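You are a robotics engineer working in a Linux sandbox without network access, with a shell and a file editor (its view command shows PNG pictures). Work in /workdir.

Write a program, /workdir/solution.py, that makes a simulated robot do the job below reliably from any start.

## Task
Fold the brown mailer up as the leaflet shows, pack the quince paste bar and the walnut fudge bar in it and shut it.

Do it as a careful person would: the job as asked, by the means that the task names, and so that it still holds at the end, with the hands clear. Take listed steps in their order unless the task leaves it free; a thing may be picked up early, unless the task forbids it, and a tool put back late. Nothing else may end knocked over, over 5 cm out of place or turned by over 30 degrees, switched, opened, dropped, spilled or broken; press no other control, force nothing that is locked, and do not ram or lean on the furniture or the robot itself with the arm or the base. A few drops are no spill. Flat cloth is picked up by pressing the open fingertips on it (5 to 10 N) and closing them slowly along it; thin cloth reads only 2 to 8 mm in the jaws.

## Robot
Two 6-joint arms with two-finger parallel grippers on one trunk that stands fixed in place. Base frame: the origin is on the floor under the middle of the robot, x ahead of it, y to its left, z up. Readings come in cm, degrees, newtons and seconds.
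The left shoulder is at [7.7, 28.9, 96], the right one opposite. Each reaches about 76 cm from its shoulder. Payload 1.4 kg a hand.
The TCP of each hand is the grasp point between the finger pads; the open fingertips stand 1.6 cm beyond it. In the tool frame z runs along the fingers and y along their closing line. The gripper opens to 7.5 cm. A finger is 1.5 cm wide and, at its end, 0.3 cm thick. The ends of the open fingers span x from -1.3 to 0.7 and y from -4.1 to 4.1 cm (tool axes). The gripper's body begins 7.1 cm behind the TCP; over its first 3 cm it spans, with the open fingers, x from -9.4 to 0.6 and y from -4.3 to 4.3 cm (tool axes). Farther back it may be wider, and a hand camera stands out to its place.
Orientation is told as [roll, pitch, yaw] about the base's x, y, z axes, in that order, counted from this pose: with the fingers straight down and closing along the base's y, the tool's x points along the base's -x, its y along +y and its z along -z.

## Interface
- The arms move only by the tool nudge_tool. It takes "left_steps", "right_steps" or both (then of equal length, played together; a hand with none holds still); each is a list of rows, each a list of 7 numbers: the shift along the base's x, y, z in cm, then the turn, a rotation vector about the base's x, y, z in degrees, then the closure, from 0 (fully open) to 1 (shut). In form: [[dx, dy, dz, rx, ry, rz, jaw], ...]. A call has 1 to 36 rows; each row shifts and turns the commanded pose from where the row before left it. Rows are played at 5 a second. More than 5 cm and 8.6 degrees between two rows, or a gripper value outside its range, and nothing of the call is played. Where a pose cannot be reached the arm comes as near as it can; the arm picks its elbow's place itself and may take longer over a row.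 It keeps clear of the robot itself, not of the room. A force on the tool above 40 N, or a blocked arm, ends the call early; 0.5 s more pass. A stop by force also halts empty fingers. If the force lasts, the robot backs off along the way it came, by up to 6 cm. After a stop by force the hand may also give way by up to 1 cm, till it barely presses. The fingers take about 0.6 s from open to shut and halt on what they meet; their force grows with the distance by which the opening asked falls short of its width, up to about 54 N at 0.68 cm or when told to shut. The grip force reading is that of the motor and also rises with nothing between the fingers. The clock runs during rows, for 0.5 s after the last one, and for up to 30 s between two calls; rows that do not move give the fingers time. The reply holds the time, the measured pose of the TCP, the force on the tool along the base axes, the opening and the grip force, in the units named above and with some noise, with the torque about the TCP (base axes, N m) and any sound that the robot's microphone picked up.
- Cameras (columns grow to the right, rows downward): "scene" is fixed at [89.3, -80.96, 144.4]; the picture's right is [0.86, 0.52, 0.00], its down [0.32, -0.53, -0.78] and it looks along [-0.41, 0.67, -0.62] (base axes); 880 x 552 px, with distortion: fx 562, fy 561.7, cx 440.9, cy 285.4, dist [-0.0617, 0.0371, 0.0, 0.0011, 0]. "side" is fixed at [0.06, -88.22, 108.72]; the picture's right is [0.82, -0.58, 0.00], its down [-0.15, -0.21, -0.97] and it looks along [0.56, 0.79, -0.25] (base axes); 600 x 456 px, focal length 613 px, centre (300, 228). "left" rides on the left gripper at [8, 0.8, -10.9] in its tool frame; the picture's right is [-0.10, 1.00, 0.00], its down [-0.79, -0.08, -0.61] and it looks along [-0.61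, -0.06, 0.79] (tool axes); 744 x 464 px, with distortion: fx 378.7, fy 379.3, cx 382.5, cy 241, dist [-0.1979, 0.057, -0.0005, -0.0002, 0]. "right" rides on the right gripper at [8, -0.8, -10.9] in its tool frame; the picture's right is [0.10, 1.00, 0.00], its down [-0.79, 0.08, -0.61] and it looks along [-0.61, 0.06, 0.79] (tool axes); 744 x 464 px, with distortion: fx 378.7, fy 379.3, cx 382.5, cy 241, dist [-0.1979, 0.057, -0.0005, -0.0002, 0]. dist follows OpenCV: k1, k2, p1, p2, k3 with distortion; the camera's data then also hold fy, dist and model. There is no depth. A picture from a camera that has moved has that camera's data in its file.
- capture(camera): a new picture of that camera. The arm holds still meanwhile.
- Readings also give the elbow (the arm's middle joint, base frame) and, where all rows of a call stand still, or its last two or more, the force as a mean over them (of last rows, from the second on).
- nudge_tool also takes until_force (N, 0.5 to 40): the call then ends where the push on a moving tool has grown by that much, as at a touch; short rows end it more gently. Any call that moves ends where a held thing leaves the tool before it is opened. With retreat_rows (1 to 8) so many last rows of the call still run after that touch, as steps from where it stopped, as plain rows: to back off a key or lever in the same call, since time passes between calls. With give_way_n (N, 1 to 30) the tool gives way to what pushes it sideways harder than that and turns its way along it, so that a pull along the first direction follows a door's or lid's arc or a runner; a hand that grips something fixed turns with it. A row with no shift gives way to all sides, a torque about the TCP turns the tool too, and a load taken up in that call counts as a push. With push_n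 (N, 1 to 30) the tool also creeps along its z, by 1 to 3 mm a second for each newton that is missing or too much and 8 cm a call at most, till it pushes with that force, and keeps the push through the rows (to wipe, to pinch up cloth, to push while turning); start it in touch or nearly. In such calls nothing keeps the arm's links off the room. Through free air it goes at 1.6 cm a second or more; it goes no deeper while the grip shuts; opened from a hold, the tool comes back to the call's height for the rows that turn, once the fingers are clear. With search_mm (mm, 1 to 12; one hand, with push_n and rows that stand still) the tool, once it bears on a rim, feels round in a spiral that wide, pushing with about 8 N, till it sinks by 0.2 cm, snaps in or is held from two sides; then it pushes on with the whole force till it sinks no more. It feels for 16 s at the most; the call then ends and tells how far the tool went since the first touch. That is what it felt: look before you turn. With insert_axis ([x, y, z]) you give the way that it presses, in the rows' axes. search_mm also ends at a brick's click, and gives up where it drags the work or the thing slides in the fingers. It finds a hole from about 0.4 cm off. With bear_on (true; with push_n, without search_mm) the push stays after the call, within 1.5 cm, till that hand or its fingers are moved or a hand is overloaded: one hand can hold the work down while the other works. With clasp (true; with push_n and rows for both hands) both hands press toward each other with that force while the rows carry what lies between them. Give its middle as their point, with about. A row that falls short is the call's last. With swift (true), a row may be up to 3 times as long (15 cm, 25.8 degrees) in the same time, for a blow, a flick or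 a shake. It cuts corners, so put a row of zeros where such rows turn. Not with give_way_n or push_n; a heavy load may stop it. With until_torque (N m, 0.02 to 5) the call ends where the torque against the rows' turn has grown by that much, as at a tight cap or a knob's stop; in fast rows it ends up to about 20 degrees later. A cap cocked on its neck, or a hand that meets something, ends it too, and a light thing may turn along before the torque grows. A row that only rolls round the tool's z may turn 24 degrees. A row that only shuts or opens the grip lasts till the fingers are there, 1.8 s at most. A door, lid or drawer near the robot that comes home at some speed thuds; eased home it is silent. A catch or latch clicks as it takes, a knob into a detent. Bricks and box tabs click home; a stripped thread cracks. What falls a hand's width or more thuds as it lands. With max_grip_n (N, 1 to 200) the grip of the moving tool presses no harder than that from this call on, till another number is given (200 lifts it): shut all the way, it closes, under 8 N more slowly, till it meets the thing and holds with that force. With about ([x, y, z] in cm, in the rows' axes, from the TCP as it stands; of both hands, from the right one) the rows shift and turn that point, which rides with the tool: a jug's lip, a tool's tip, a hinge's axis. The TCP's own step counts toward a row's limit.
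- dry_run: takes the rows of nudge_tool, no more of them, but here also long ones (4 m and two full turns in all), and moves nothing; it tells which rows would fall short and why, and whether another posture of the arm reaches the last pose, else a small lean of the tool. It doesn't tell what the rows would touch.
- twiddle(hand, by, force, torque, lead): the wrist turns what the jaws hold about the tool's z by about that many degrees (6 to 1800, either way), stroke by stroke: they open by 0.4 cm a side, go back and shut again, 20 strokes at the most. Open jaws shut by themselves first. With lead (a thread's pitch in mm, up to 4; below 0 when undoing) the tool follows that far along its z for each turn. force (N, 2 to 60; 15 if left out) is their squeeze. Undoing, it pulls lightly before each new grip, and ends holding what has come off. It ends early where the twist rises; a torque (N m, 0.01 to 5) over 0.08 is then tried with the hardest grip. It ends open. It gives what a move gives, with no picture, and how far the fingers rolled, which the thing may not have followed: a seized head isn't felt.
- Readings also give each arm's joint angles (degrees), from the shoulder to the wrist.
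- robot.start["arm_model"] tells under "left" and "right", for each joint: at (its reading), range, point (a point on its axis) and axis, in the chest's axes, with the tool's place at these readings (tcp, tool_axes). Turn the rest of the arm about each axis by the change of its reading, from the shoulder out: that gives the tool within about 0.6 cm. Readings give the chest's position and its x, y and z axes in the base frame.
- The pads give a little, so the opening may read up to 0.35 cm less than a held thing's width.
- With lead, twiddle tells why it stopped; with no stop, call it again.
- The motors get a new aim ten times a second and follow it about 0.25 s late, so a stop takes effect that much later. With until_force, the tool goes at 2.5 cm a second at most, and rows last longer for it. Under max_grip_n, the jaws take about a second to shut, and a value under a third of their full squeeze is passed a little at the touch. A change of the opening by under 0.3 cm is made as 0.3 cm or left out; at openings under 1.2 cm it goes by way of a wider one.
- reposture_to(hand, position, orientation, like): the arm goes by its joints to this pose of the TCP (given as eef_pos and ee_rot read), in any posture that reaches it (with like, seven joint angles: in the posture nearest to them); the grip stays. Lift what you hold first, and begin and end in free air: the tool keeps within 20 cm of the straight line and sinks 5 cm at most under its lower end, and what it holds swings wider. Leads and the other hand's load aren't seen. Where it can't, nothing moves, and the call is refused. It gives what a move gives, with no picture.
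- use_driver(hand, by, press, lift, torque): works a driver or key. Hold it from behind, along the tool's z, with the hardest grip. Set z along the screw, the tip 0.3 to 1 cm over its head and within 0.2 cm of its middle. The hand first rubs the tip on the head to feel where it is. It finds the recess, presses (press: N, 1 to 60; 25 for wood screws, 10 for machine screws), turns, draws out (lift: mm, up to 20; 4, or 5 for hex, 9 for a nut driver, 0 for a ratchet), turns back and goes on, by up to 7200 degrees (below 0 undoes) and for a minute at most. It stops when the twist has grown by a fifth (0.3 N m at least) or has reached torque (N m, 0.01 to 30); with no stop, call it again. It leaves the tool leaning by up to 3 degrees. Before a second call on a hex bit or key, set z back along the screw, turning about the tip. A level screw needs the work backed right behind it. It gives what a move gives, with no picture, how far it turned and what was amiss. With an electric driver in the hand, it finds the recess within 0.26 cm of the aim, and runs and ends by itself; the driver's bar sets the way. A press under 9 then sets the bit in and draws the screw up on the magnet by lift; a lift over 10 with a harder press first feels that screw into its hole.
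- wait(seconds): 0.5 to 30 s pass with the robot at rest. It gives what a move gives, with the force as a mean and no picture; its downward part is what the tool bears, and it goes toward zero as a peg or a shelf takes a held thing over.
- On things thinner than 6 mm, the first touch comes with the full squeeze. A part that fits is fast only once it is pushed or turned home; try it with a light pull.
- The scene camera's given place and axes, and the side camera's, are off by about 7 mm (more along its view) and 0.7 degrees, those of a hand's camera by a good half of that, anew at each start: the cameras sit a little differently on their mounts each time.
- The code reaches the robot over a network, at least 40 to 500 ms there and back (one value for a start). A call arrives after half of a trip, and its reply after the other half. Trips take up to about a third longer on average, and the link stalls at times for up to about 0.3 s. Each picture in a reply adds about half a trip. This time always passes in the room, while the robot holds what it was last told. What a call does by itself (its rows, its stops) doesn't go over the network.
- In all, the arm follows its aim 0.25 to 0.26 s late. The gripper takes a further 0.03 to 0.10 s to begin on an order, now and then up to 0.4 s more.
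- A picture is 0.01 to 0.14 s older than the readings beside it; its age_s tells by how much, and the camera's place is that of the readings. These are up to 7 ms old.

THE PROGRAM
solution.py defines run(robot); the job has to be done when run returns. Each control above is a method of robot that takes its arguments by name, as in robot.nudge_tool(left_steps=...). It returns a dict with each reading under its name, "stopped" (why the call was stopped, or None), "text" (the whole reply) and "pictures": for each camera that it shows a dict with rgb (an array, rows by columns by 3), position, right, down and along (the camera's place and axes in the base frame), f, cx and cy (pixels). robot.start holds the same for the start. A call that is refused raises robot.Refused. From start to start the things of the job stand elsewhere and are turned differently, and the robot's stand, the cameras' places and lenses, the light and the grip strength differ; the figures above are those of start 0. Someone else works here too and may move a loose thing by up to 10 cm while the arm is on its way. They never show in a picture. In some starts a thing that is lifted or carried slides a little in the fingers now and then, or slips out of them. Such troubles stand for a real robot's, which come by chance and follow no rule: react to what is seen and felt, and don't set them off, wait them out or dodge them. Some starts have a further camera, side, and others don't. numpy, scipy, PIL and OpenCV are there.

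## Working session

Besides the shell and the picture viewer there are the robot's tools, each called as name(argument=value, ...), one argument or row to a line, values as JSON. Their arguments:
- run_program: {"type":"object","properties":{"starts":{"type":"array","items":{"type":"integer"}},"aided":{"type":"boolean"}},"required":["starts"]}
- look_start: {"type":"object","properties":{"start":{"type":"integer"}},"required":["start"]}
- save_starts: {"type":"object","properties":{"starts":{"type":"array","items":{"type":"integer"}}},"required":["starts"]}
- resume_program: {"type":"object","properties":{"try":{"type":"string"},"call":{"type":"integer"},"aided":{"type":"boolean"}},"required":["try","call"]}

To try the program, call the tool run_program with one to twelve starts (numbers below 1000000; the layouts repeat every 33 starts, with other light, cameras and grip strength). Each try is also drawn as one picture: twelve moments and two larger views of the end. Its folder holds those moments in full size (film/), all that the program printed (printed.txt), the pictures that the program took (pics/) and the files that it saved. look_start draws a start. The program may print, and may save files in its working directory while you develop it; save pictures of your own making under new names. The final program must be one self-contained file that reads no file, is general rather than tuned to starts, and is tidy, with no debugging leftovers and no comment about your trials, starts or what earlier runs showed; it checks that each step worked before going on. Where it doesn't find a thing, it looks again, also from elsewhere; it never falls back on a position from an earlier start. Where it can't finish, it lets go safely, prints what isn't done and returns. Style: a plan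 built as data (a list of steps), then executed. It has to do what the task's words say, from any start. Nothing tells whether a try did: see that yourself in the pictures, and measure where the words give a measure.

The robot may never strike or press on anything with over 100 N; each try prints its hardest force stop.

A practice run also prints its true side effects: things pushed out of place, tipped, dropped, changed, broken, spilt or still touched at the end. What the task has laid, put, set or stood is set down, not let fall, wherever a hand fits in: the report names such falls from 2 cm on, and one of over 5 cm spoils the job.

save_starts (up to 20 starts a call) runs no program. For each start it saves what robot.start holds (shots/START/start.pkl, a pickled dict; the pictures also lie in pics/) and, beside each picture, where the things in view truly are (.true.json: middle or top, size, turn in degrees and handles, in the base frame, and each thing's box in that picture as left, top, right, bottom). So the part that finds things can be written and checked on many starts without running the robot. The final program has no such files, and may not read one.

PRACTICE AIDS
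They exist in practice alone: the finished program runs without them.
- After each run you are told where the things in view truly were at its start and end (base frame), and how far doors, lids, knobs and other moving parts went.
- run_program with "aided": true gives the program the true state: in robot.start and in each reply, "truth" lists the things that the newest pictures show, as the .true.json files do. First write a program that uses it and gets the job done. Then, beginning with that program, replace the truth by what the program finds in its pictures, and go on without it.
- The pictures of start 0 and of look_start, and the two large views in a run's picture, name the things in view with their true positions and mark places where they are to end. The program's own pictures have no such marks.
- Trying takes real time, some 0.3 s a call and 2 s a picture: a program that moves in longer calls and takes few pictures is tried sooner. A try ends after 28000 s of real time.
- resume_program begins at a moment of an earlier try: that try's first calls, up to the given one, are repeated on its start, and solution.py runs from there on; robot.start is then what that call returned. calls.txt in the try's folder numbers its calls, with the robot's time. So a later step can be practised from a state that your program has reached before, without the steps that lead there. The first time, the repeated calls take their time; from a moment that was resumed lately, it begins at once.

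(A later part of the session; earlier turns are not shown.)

View /workdir/view/ends.jpg

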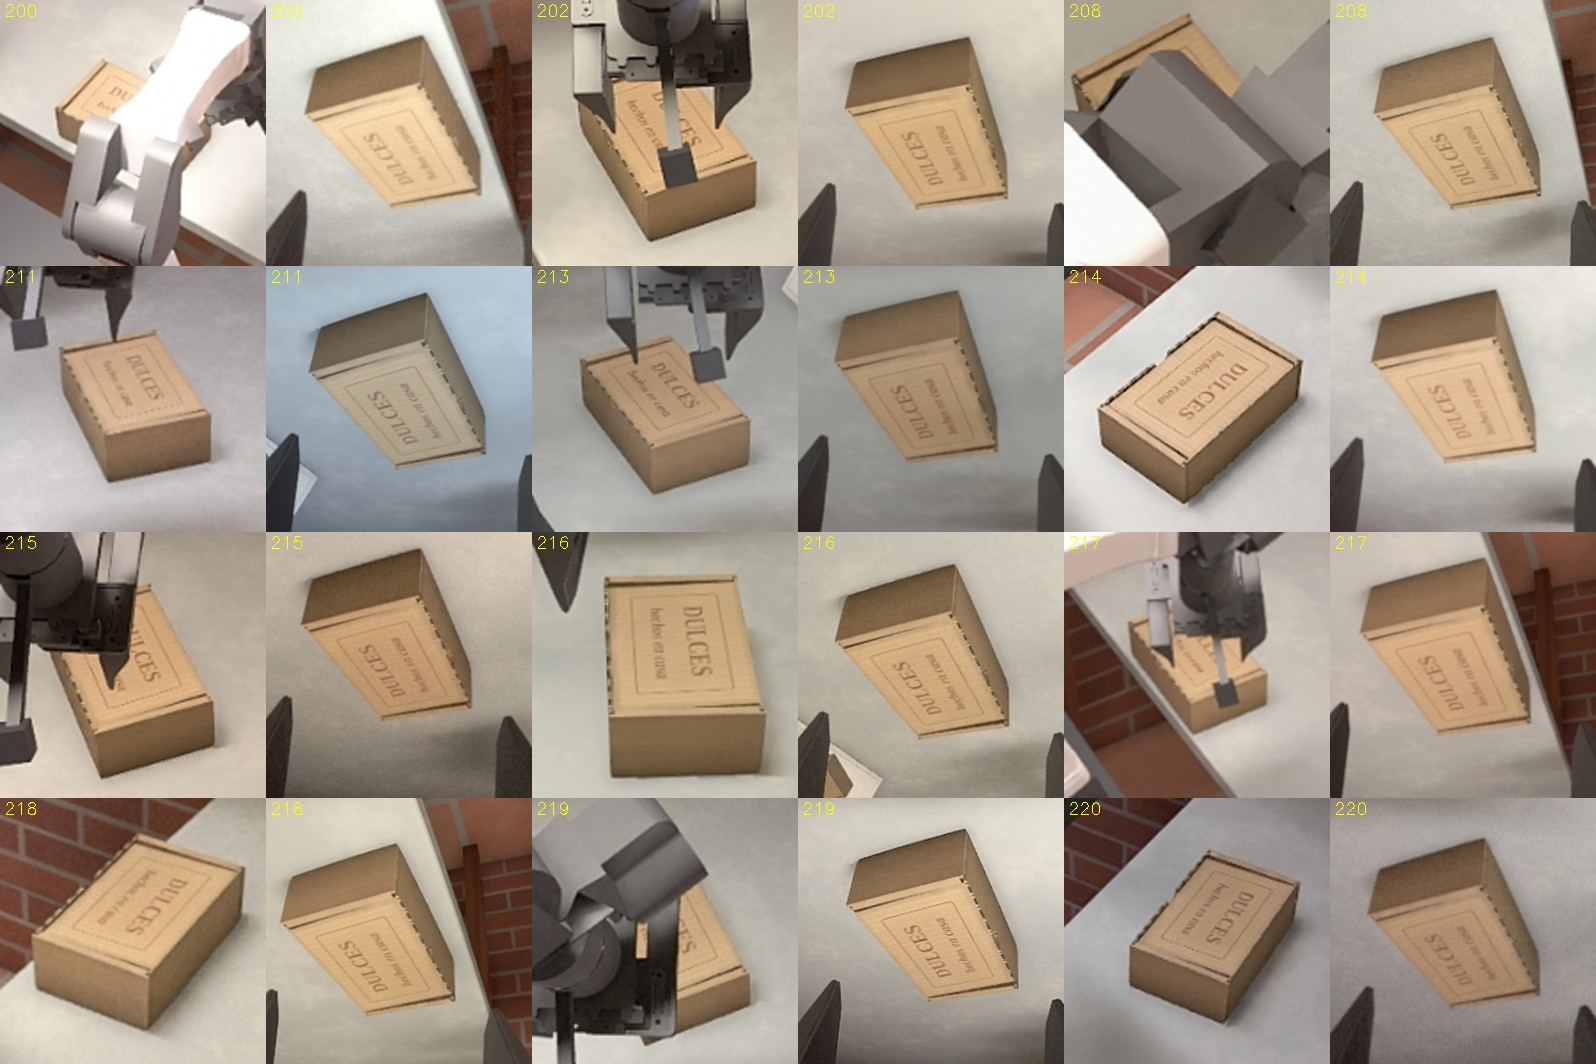

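View /workdir/view/s.jpg

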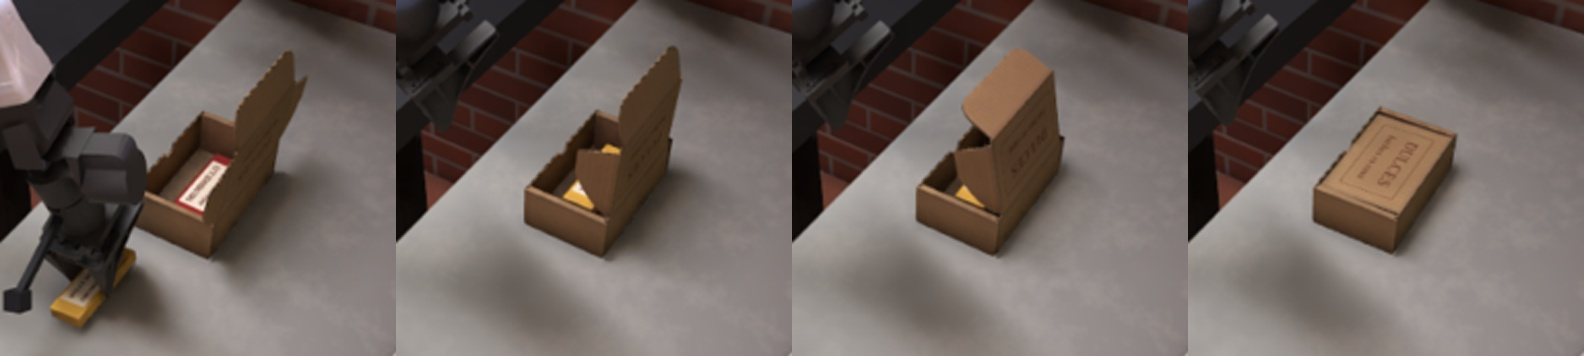

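```bash
cd /workdir; sed -n 1,560p solution.py
```

```text
"""Fold the brown mailer, pack the two bars in it and shut it.

Lengths are in cm, angles in degrees, forces in N. The mailer's own axes are u (to its right), v (toward its lid)
and z (up from the table). A filter fits a hinged model of the mailer to its outline in the pictures and learns
the errors of the arms and cameras along with it. PLAN, at the end, lists the steps and the check on each.
"""
import re
from contextlib import suppress
from copy import copy
from dataclasses import dataclass, field, replace
from functools import partial
from itertools import product
from typing import Callable

import cv2
import numpy as np
from scipy.ndimage import map_coordinates
from scipy.spatial.transform import Rotation

TABLE = 74.0
HANDS = ("left", "right")
SIDE = {"left": -1, "right": 1}
OTHER = {"left": "right", "right": "left"}
UP = np.array([0.0, 0.0, 1.0])


class Trouble(Exception):
    """A step did not go as it should."""


class OutOfReach(Trouble):
    """A move was not begun, because a hand cannot follow it."""


# ---------------------------------------------------------------- geometry

def vec(*values):
    return np.array(values, float)


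def unit(vector):
    return vector / (np.linalg.norm(vector, axis=-1, keepdims=True) + 1e-12)


def sin(degrees):
    return np.sin(np.radians(degrees))


def cos(degrees):
    return np.cos(np.radians(degrees))


def turn(vector):
    return cv2.Rodrigues(np.radians(np.asarray(vector, float)))[0]


def turn_between(first, second):
    return Rotation.from_matrix(second @ first.T).as_rotvec(degrees=True)


def pose(position, axes):
    matrix = np.eye(4)
    matrix[:3, :3], matrix[:3, 3] = axes, position
    return matrix


def swing(pivot, vector):
    """The motion that turns about a point."""
    axes = turn(vector)
    return pose(pivot - axes @ pivot, axes)


def shifted(error):
    """The motion by a shift and a turn, given as six numbers."""
    return pose(error[:3], turn(error[3:6]))


def carry(matrix, points):
    return np.asarray(points, float) @ matrix[:3, :3].T + matrix[:3, 3]


def squared(axes):
    left, _, right = np.linalg.svd(np.asarray(axes, float))
    return left @ right


def wrap(degrees):
    return (degrees + 180) % 360 - 180


def fill(mask, pixels):
    cv2.fillPoly(mask, [np.round(pixels * 4).astype(np.int32)], 1, shift=2)


# ---------------------------------------------------------------- the mailer

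BOARD = 0.3
CREASE_STIFFNESS = 0.028        # N cm per degree, for each cm of crease


def both_halves(half):
    return half + [(-u, v) for u, v in reversed(half)]


@dataclass
class Panel:
    """A piece of the flat blank, hinged to its parent along u or v; `out` points away from the hinge."""
    parent: str
    hinge: float
    out: tuple
    corners: list

    def __post_init__(self):
        self.out = vec(*self.out, 0)
        self.axis = np.cross(self.out, UP)
        self.pivot = self.out * self.hinge + UP * BOARD / 2
        corners = np.array([(u, v, BOARD / 2) for u, v in self.corners])
        if np.cross(corners, np.roll(corners, -1, 0))[:, 2].sum() < 0:
            corners = corners[::-1]
        outward = corners @ self.out
        self.reach = outward.max() - self.hinge
        self.stiffness = CREASE_STIFFNESS * np.ptp(corners[outward < outward.min() + 0.01] @ self.axis)
        rim, along = [], []
        for a, b in zip(corners, np.roll(corners, -1, 0)):
            count = max(1, round(np.linalg.norm(b - a) / 0.45))
            rim += [a + (b - a) * (i + 0.5) / count for i in range(count)]
            along += [unit(b - a)] * count
        self.rim, self.along = np.array(rim), np.array(along)
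        self.shape = np.zeros((600, 600), np.uint8)
        fill(self.shape, 10 * corners[:, :2] + 300)

    def hides(self, eyes, points):
        """Whether the panel lies between eyes and points, both given as if the blank lay flat."""
        near, far = eyes[..., 2:] - BOARD / 2, points[..., 2:] - BOARD / 2
        crossing = points + (eyes - points) * far / (far - near)
        column, row = np.moveaxis(np.clip(10 * crossing[..., :2] + 300, 0, 599).astype(int), -1, 0)
        return ((near * far < 0) & (abs(far) > 0.2))[..., 0] & (self.shape[row, column] > 0)


def blank():
    panels = {
        "floor": Panel(None, 0, (0, 1), both_halves([(9.32, -5.65), (9.32, 5.65)])),
        "front wall": Panel("floor", 5.65, (0, -1), both_halves(
            [(0.3, -10.75), (0.85, -11.15), (1.07, -11.78), (9, -11.78), (9, -5.65)])),
        "back wall": Panel("floor", 5.65, (0, 1), both_halves([(9, 5.65), (9, 11.76)])),
        "lid": Panel("back wall", 11.76, (0, 1), both_halves([(8.22, 11.76), (8.22, 22.7)])),
        "tuck flap": Panel("lid", 22.7, (0, 1), both_halves(
            [(7.72, 22.7), (7.72, 26.2), (7.44, 27.2), (6.7, 27.93), (5.72, 28.22)])),
    }
    ear = [(9, 5.97), (13.9, 5.97), (14.2, 6.25), (14.2, 10.03), (11.75, 11.39), (9, 11.59)]
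    inner = [(16.1, 5.39), (22, 5.1), (22, 4.05), (22.27, 3.85), (22.27, 2.1), (22, 1.9)]
    wing = [(8.22, 12), (9.4, 12.36), (10.6, 13.1), (12.05, 14.72), (13.38, 16.75), (13.38, 20.3), (8.22, 22.1)]
    for side, s in SIDE.items():
        for name, parent, hinge, corners in (
                ("front ear", "front wall", 9, [(u, -v) for u, v in ear]),
                ("back ear", "back wall", 9, ear),
                ("outer wall", "floor", 9.32, [(9.32, -5.8), (15.42, -5.8), (15.42, 5.8), (9.32, 5.8)]),
                ("wall top", f"{side} outer wall", 15.42, [(15.42, -5.42), (16.1, -5.4), (16.1, 5.4), (15.42, 5.42)]),
                ("inner wall", f"{side} wall top", 16.1, inner + [(u, -v) for u, v in reversed(inner)]),
                ("wing", "lid", 8.22, wing)):
            panels[f"{side} {name}"] = Panel(parent, hinge, (s, 0), [(s * u, v) for u, v in corners])
    return panels


PANELS = blank()
CREASES = list(PANELS)[1:]


def panel_poses(place, angles):
    """Where each panel is carried to, for the mailer at (x, y, yaw) with these crease angles."""
    poses = {"floor": pose((place[0], place[1], TABLE), turn(UP * place[2]))}
    for name, angle in zip(CREASES, angles):
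        panel = PANELS[name]
        poses[name] = poses[panel.parent] @ swing(panel.pivot, panel.axis * angle)
    return poses


def hangs_on(name):
    """The creases between the floor and this panel."""
    return [] if name == "floor" else [name] + hangs_on(PANELS[name].parent)


def is_card(point):
    """Whether a point of the flat blank's plane lies on the blank or close by it."""
    return any(cv2.pointPolygonTest(panel.rim[:, :2].astype(np.float32), tuple(point[:2]), True) > -0.8
               for panel in PANELS.values())


# ---------------------------------------------------------------- the arms

TIP = vec(0, 0, 1.6)
CAMERA = vec(8, 0, -10.9)
FULL_OPENING = 7.5
FINGERS_DOWN = np.diag([-1.0, 1.0, -1.0])
JOINTS = [0, 1, 3, 4, 5, 6]
STIFFNESS = vec(80, 80, 80, 10, 10, 10)             # N m per radian
STRENGTH = vec(11.5, 11.5, 11.5, 2.8, 2.8, 2.8)     # N m
FLEX = 0.07                                         # the links' share in a joint's give, which its reading misses
FRICTION = vec(0.25, 0.6, 0.55, 0.5, 0.35, 0.3)     # degrees by which a joint trails its command
BALL = unit(np.array(list(product((-1, 0, 1), repeat=3)), float))
# An arm's flaws: joint offsets, its foot's shift and turn, its camera's shift and turn.
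FLAW_SPREAD = vec(1.5, 1.5, 1.5, 3, 3, 3, 1, 0.7, 0.5, 0.4, 0.4, 0.4, 0.3, 0.3, 0.3, 0.4, 0.4, 0.4)


def closure(opening):
    return 1 - opening / FULL_OPENING


def block(xs, ys, zs):
    return np.array(list(product(xs, ys, zs)), float)


def hand_parts(opening):
    """The fingers, the gripper's body, the wrist and the camera, each given by its corners in the tool's axes."""
    blade = [(0.7, 0, 1.6), (0.7, 0.3, 1.6), (-0.7, 0, 1.6), (-0.7, 0.3, 1.6), (-4.5, 0, -2), (-4.5, 1.2, -2)]
    finger = np.vstack([blade, block((0.9, -9), (0, 2.5), (-4.7, -6.5))]) + (0, opening / 2, 0)
    return [finger, finger * (1, -1, 1), block((0.9, -9.4), (-4.5, 4.5), (-6, -9)),
            block((-1.3, -7.3), (-3, 3), (-9, -24)), block((-1, 10), (-1.8, 1.8), (-9.5, -13.5))]


class Arm:
    """One arm: its kinematics, its last readings and its last command."""

    def __init__(self, name, start):
        model, chest = start["arm_model"][name], np.array(start["chest position"])
        self.name = name
        self.zero = np.array(model["at"])[JOINTS]
        self.limits = np.array(model["range"])[JOINTS].T
        self.points = np.array(model["point"])[JOINTS] + chest
        self.axes = unit(np.array(model["axis"])[JOINTS])
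        self.tool = pose(np.array(model["tcp"]) + chest, squared(np.array(model["tool_axes"]).T))
        self.flaws, self.asked = np.zeros(len(FLAW_SPREAD)), np.array(start[f"{name}_joint angles"])[JOINTS]
        self.read(start)
        self.jaw = round(closure(self.opening), 2)
        self.command, self.asked = self.reading, self.joints
        self.aim_here()

    def read(self, reply):
        tilt = Rotation.from_euler("xyz", reply[f"{self.name}_ee_rot"], degrees=True).as_matrix()
        joints = np.array(reply[f"{self.name}_joint angles"])[JOINTS]
        self.joints = joints - FLEX * (self.asked - joints)
        self.flex = self.chain(self.joints)[0] @ np.linalg.inv(self.chain(joints)[0])
        self.reading = self.flex @ pose(reply[f"{self.name}_eef_pos"], tilt @ FINGERS_DOWN)
        self.opening = reply[f"{self.name}_width"]
        self.force = np.array(reply[f"{self.name}_ft_force"])

    def aim_here(self):
        self.goal, self.lead = self.joints, np.zeros(6)
        self.aim = Aim(self.tip(), self.true_pose()[:3, :3], self.jaw)

    def chain(self, joints):
        """The tool's pose, and a point on each joint's axis with that axis."""
        motion, points, axes = np.eye(4), [], []
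        for point, axis, angle in zip(self.points, self.axes, joints - self.zero):
            points.append(motion[:3, :3] @ point + motion[:3, 3])
            axes.append(motion[:3, :3] @ axis)
            motion = motion @ swing(point, axis * angle)
        return motion @ self.tool, np.array(points), np.array(axes)

    def foot(self, flaws):
        return pose(flaws[6:9], np.eye(3)) @ swing(self.points[0], flaws[9:12])

    def correction(self, joints, flaws):
        """The motion from where the tool is read to where it is."""
        return self.foot(flaws) @ self.chain(joints + flaws[:6])[0] @ np.linalg.inv(self.chain(joints)[0])

    def true_pose(self):
        return self.correction(self.joints, self.flaws) @ self.reading

    def tip(self, at=TIP):
        return carry(self.true_pose(), at)

    def parts(self, whole):
        """Points on the hand's convex parts and, for the whole arm, on its links."""
        shares, tool = np.linspace(0, 1, 6)[:, None, None, None], self.true_pose()
        parts = [carry(tool, (part[:, None] * shares + part * (1 - shares)).reshape(-1, 3))
                 for part in hand_parts(self.opening)]
        points = self.chain(self.joints + self.flaws[:6])[1]
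        links = [(np.linspace(a, b, 4)[:, None] + 4.8 * BALL).reshape(-1, 3) for a, b in zip(points[:4], points[1:])]
        return parts + links if whole else parts[:3]

    def solve(self, aim, joints):
        """The joint readings that bring the tool truly to an aim, and by how far they miss it.

        Where the joints do not allow all, the tool's point is kept rather than its stance: 1 cm counts as 14 degrees.
        """
        target, (low, high) = np.linalg.inv(self.foot(self.flaws)) @ aim.pose(), self.limits + [[2], [-2]]
        for _ in range(40):
            tool, points, axes = self.chain(joints + self.flaws[:6])
            here = carry(tool, aim.at)
            gap = np.r_[carry(target, aim.at) - here, turn_between(tool[:3, :3], target[:3, :3]) / 14]
            slope = np.vstack([np.radians(np.cross(axes, here - points).T), axes.T / 14])
            slope *= np.where(gap @ slope > 0, joints < high, joints > low)
            step = np.linalg.solve(slope.T @ slope + 1e-4 * np.eye(6), gap @ slope)
            if abs(step).max() < 0.01:
                break
            joints = np.clip(joints + step * min(1, 20 / abs(step).max()), low, high)
        return joints, np.linalg.norm(gap)

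    def posture(self, aim):
        """Like solve, but from an easy posture that faces the aim."""
        x, y, _ = carry(aim.pose(), (0, 0, -18)) - self.points[0]
        easy = vec(self.zero[0], 15, 85, 50, 90, 0)
        now = self.chain(easy)[0][:3, 3] - self.points[0]
        easy[0] += self.axes[0, 2] * np.degrees(np.arctan2(y, x) - np.arctan2(now[1], now[0]))
        for share in (1 / 3, 2 / 3, 1):
            tool = self.chain(easy + self.flaws[:6])[0]
            easy, miss = self.solve(Aim(carry(tool, TIP), tool[:3, :3], 0).toward(aim, share), easy)
        return easy, miss

    def command_for(self, aim):
        """The joint angles to ask for, to take the arm on to an aim: they lead it by its friction and give."""
        goal, miss = self.solve(aim, self.goal)
        if miss > 1.5:
            raise OutOfReach(f"the {self.name} hand cannot reach {np.round(aim.point, 1)}")
        self.lead = np.clip(self.lead + 2 * (goal - self.goal), -FRICTION, FRICTION)
        self.goal = goal
        tool, points, axes = self.chain(goal)
        torque = np.cross(axes, carry(tool, aim.at) - points) @ aim.force / 100
        torque /= max(1, abs(torque / STRENGTH).max())
        return np.clip(goal + self.lead + (1 + FLEX) * np.degrees(torque / STIFFNESS), *self.limits + [[1], [-1]])


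@dataclass
class Aim:
    """Where a point of the tool is to be, how the tool stands, the jaws' closure and the push at that point."""
    point: np.ndarray
    axes: np.ndarray
    jaw: float
    force: np.ndarray = field(default_factory=lambda: np.zeros(3))
    at: np.ndarray = field(default_factory=TIP.copy)

    def pose(self):
        return pose(self.point - self.axes @ self.at, self.axes)

    def toward(self, other, share):
        def mix(a, b):
            return a + (b - a) * share
        return Aim(mix(carry(self.pose(), other.at), other.point),
                   turn(turn_between(self.axes, other.axes) * share) @ self.axes,
                   mix(self.jaw, other.jaw), mix(self.force, other.force), other.at)

    def moved(self, shift, force=(0, 0, 0)):
        return replace(self, point=self.point + shift, force=vec(*force))


# ---------------------------------------------------------------- seeing

# How a colour differs from the table's: the rise of its warmth, and the rise and fall of its greenness.
COLOURS = {"brown": ((0, 0.4), (-0.15, -0.09, 0.09, 0.15)),
           "red": ((0.3, 0.6), (-3, -2, -0.3, -0.2)),
           "yellow": ((0.3, 0.55), (0.07, 0.12, 2, 3))}


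class Picture:
    """A picture with its camera's lens and place, what the arms hide in it, and its colours."""

    def __init__(self, camera, shot, belief):
        self.camera = camera
        self.reading = pose(shot["position"], squared(np.stack([shot["right"], shot["down"], shot["along"]], 1)))
        if camera in HANDS:
            self.arm = copy(belief.arms[camera])
            self.reading = self.arm.flex @ self.reading
        self.focal = vec(shot["f"], shot.get("fy", shot["f"]))
        self.centre = vec(shot["cx"], shot["cy"])
        self.dist = np.asarray(shot.get("dist", np.zeros(5)), float)
        self.smooth = cv2.GaussianBlur(shot["rgb"].astype(np.float32), (0, 0), 0.8)
        self.place = belief.camera_place(self, belief.state)
        self.hidden = self.covered([part for arm in belief.arms.values() for part in arm.parts(arm.name != camera)], 13)
        self.standing = self.outline({name: panel for name, panel in belief.poses().items() if panel[2, 2] < 0.9})
        colour, brightness = self.table_colour()
        red, green, blue = np.moveaxis(np.log(self.smooth / colour + 0.02), -1, 0)
        self.warmth, self.greenness = red - blue, green - (red + blue) / 2
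        # Deep shadows are lit by the card beside them and take on its colour.
        dark = cv2.dilate((self.smooth.mean(2) < brightness / 4).astype(np.uint8), np.ones((3, 3), np.uint8))
        self.card = np.where(dark, np.nan, self.likeness("brown"))
        self.shade = np.where(self.hidden, np.nan, np.log(self.smooth.sum(2) + 30))

    def project(self, points, place=None):
        place = self.place if place is None else place
        seen = (points - place[:3, 3]) @ place[:3, :3]
        flat = np.clip(seen[..., :2] / np.maximum(seen[..., 2:], 0.5), -3, 3)
        x, y = flat[..., 0], flat[..., 1]
        k1, k2, p1, p2 = self.dist[:4]
        r2 = np.minimum(x * x + y * y, 3)
        radial = 1 + k1 * r2 + k2 * r2 * r2
        return np.stack([x * radial + 2 * p1 * x * y + p2 * (r2 + 2 * x * x),
                         y * radial + p1 * (r2 + 2 * y * y) + 2 * p2 * x * y], -1) * self.focal + self.centre

    def covered(self, solids, margin=1):
        """The pixels behind convex solids, each given by points on it."""
        mask = np.zeros(self.smooth.shape[:2], np.uint8)
        for points in solids:
            points = points[(points - self.place[:3, 3]) @ self.place[:3, 2] > 2]
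            if len(points) > 2:
                fill(mask, cv2.convexHull(self.project(points).astype(np.float32)))
        return cv2.dilate(mask, np.ones((margin, margin), np.uint8))

    def outline(self, poses):
        """The pixels behind panels of the mailer."""
        mask = np.zeros(self.smooth.shape[:2], np.uint8)
        for name, face in product(poses, (-1, 1)):
            fill(mask, self.project(carry(poses[name], PANELS[name].rim + UP * face * BOARD / 2)))
        return mask

    def table_colour(self):
        pixels = self.project(np.mgrid[22:66:1.5, -55:55:1.5, TABLE:TABLE + 1].reshape(3, -1).T)
        pixels = pixels[sample(self.hidden, pixels, 1) == 0].astype(int)
        colours = self.smooth[pixels[:, 1], pixels[:, 0]] + 1
        warmth = np.log(colours[:, 0] / colours[:, 2])
        plain = (abs(warmth) < 0.33) & (colours.mean(1) > 50) & (colours.max(1) < 250)
        if plain.sum() < 10:
            return vec(150, 150, 150), 0
        grey = colours[plain & (warmth < np.percentile(warmth[plain], 20) + 0.1)]
        return np.median(grey / grey.mean(1, keepdims=True), 0) * 150, np.median(grey)

    def likeness(self, colour):
        """How much each pixel has this colour, from 0 to 1; not a number where the arms hide it."""
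        warm, green = COLOURS[colour]
        like = np.interp(self.warmth, warm, (0, 1)) * np.interp(self.greenness, green, (0, 1, 1, 0))
        return np.where(self.hidden, np.nan, like).astype(np.float32)

    def likenesses(self, colour):
        """The likeness to a colour: without thin lines, as it is, and with the yellow that glare has washed out."""
        like = self.likeness(colour) * (self.smooth.max(2) > 20)        # deep shadows take on the colour beside them
        solid = cv2.morphologyEx(np.nan_to_num(like), cv2.MORPH_OPEN, np.ones((3, 3), np.uint8))
        washed = (self.smooth[..., 1] > 232) & (self.greenness + self.warmth / 2 > 0.06) & (colour == "yellow")
        return np.minimum(like, solid), like, np.maximum(like, washed)


def sample(image, pixels, outside=0.0, order=1):
    return map_coordinates(image, [pixels[..., 1], pixels[..., 0]], order=order, cval=outside, output=np.float32)


def search(views, middle, span, steps, rounds):
    """The place (x, y, yaw) at which a thing best matches its colour, and how well, from 0 to 1.

    Each view is a picture, its likeness to the colour, points that should have the colour and points that should not.
    """
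    def match(places):
        total, seen = np.zeros((2, len(places))), np.zeros((2, len(places)))
        spin, shift = np.exp(1j * np.radians(places[:, 2:])), places[:, :1] + 1j * places[:, 1:2]
        for picture, like, *groups in views:
            for i, points in enumerate(groups):
                flat = (points[:, 0] + 1j * points[:, 1]) * spin + shift
                world = np.stack([flat.real, flat.imag, np.broadcast_to(TABLE + points[:, 2], flat.shape)], -1)
                values = sample(like, picture.project(world), np.nan, 0)
                total[i] += np.nansum(values - 0.5, 1) / len(points)
                seen[i] += np.isfinite(values).mean(1)
        return total[0] / (seen[0] + 0.15) - total[1] / (seen[1] + 0.15)

    def grid(span, steps):
        return np.array(list(product(*[step * np.arange(-(half // step), half // step + 1)
                                       for half, step in zip(span, steps)])))

    places, steps = middle + grid(span, steps), vec(*steps)
    for _ in range(rounds):
        scores = np.concatenate([match(part) for part in np.array_split(places, 1 + len(places) // 2000)])
        order, steps = np.argsort(-scores), steps / 2
        best = places[order[0]], scores[order[0]]
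        places = np.unique((places[order[:12], None] + grid(steps * 1.01, steps)).reshape(-1, 3), axis=0)
    return best


class Belief:
    """What is known, and how well, of the arms' flaws, the scene camera, the mailer's place and its creases."""
    FLAWS = {"left": slice(0, 18), "right": slice(18, 36)}
    SCENE, PLACE, ANGLES = slice(36, 42), slice(42, 45), slice(45, 61)
    JITTER = {"left": slice(61, 67), "right": slice(67, 73), "scene": slice(73, 79)}

    def __init__(self, arms):
        self.arms = arms
        spread = np.r_[FLAW_SPREAD, FLAW_SPREAD, [0.8] * 6, [2, 2, 3], [0.2] * len(CREASES), [0.1] * 18]
        self.state, self.doubt = np.zeros(len(spread)), np.diag(spread ** 2)
        self.jitter = 1.0
        self.loose = []             # the creases that may have moved unnoticed

    @property
    def place(self):
        return self.state[self.PLACE]

    def index(self, crease):
        return self.ANGLES.start + CREASES.index(crease)

    def angle(self, crease):
        return self.state[self.index(crease)]

    def spread(self, crease):
        return self.doubt[self.index(crease), self.index(crease)] ** 0.5

    def poses(self, state=None):
        state = self.state if state is None else state
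        return panel_poses(state[self.PLACE], state[self.ANGLES])

    def reset(self, where, values, spread):
        """Forget some of the state and put a guess in its stead."""
        self.state[where] = values
        self.doubt[where, :] = self.doubt[:, where] = 0
        index = np.arange(len(self.state))[where]
        self.doubt[index, index] = np.square(spread)

    def guess(self, crease, angle, spread):
        self.reset(self.index(crease), angle, spread)

    def fix(self, crease, angle):
        self.guess(crease, angle, 0.3)
        self.loose = [name for name in self.loose if name != crease]

    def loosen(self, shift, yaw):
        """Allow for the mailer's having moved, and its bent creases."""
        self.doubt[self.PLACE, self.PLACE] += np.diag(vec(shift, shift, yaw) ** 2)
        for crease in self.loose:
            self.doubt[self.index(crease), self.index(crease)] += 2 * (abs(self.angle(crease)) > 5)

    def settle(self):
        """Stop learning the errors of the arms and cameras, which the flat blank shows best."""
        self.reset(slice(0, 42), self.state[:42].copy(), 0.001)
        self.jitter, self.loose = 2.0, [crease for crease in CREASES if "top" not in crease]

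    def camera_place(self, picture, state):
        jitter = shifted(state[self.JITTER[picture.camera]])
        if picture.camera not in HANDS:
            return picture.reading @ shifted(state[self.SCENE]) @ jitter
        flaws = state[self.FLAWS[picture.camera]]
        return picture.arm.correction(picture.arm.joints, flaws) @ picture.reading @ shifted(flaws[12:]) @ jitter

    def camera_slope(self, picture, state):
        """How the camera shifts and turns with each number of the state."""
        slope, numbers = np.zeros((6, len(state))), np.arange(len(state))
        here = self.camera_place(picture, state)
        for i in np.r_[numbers[self.FLAWS.get(picture.camera, self.SCENE)], numbers[self.JITTER[picture.camera]]]:
            there = self.camera_place(picture, state + 0.1 * (numbers == i))
            slope[:, i] = 10 * np.r_[there[:3, 3] - here[:3, 3], np.radians(turn_between(here[:3, :3], there[:3, :3]))]
        return slope

    def find(self, pictures, span, steps):
        """Search around the believed place for the mailer as it is now folded."""
        poses, views = self.poses(), []
        to_floor = np.linalg.inv(poses["floor"])
        inner, outer = (np.vstack([carry(poses[name], (panel.rim + np.cross(panel.along, UP) * gap)[1::4])
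                                   for name, panel in PANELS.items() if panel.reach > 2]) for gap in (-1.3, 1.6))
        flat = abs(self.state[self.ANGLES]).max() < 10
        for picture in pictures:
            free = np.array([not is_card(point) for point in carry(to_floor, outer)]) if flat \
                else sample(picture.outline(poses), picture.project(outer)) == 0
            views.append((picture, picture.card, carry(to_floor, inner[::2]), carry(to_floor, outer[free])))
        self.reset(self.PLACE, search(views, self.place, span, steps, 4)[0], (1, 1, 3))

    def edge_slopes(self, picture, camera_slope, poses, points, owners, normals):
        """By how many pixels each edge point moves outward with each number of the state."""
        pixels = picture.project(points)
        pull = np.stack([((picture.project(points + 0.01 * axis) - pixels) * normals).sum(1) * 100
                         for axis in np.eye(3)], 1)
        slopes = -np.c_[pull, np.cross(points - picture.place[:3, 3], pull)] @ camera_slope
        slopes[:, self.PLACE] = np.c_[pull[:, :2], np.radians(np.cross(points - poses["floor"][:3, 3], pull)[:, 2])]
        for name in set(owners):
            own = owners == name
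            for crease in hangs_on(name):
                pivot, axis = carry(poses[crease], PANELS[crease].pivot), poses[crease][:3, :3] @ PANELS[crease].axis
                slopes[own, self.index(crease)] = np.radians(np.cross(points[own] - pivot, pull[own]) @ axis)
```

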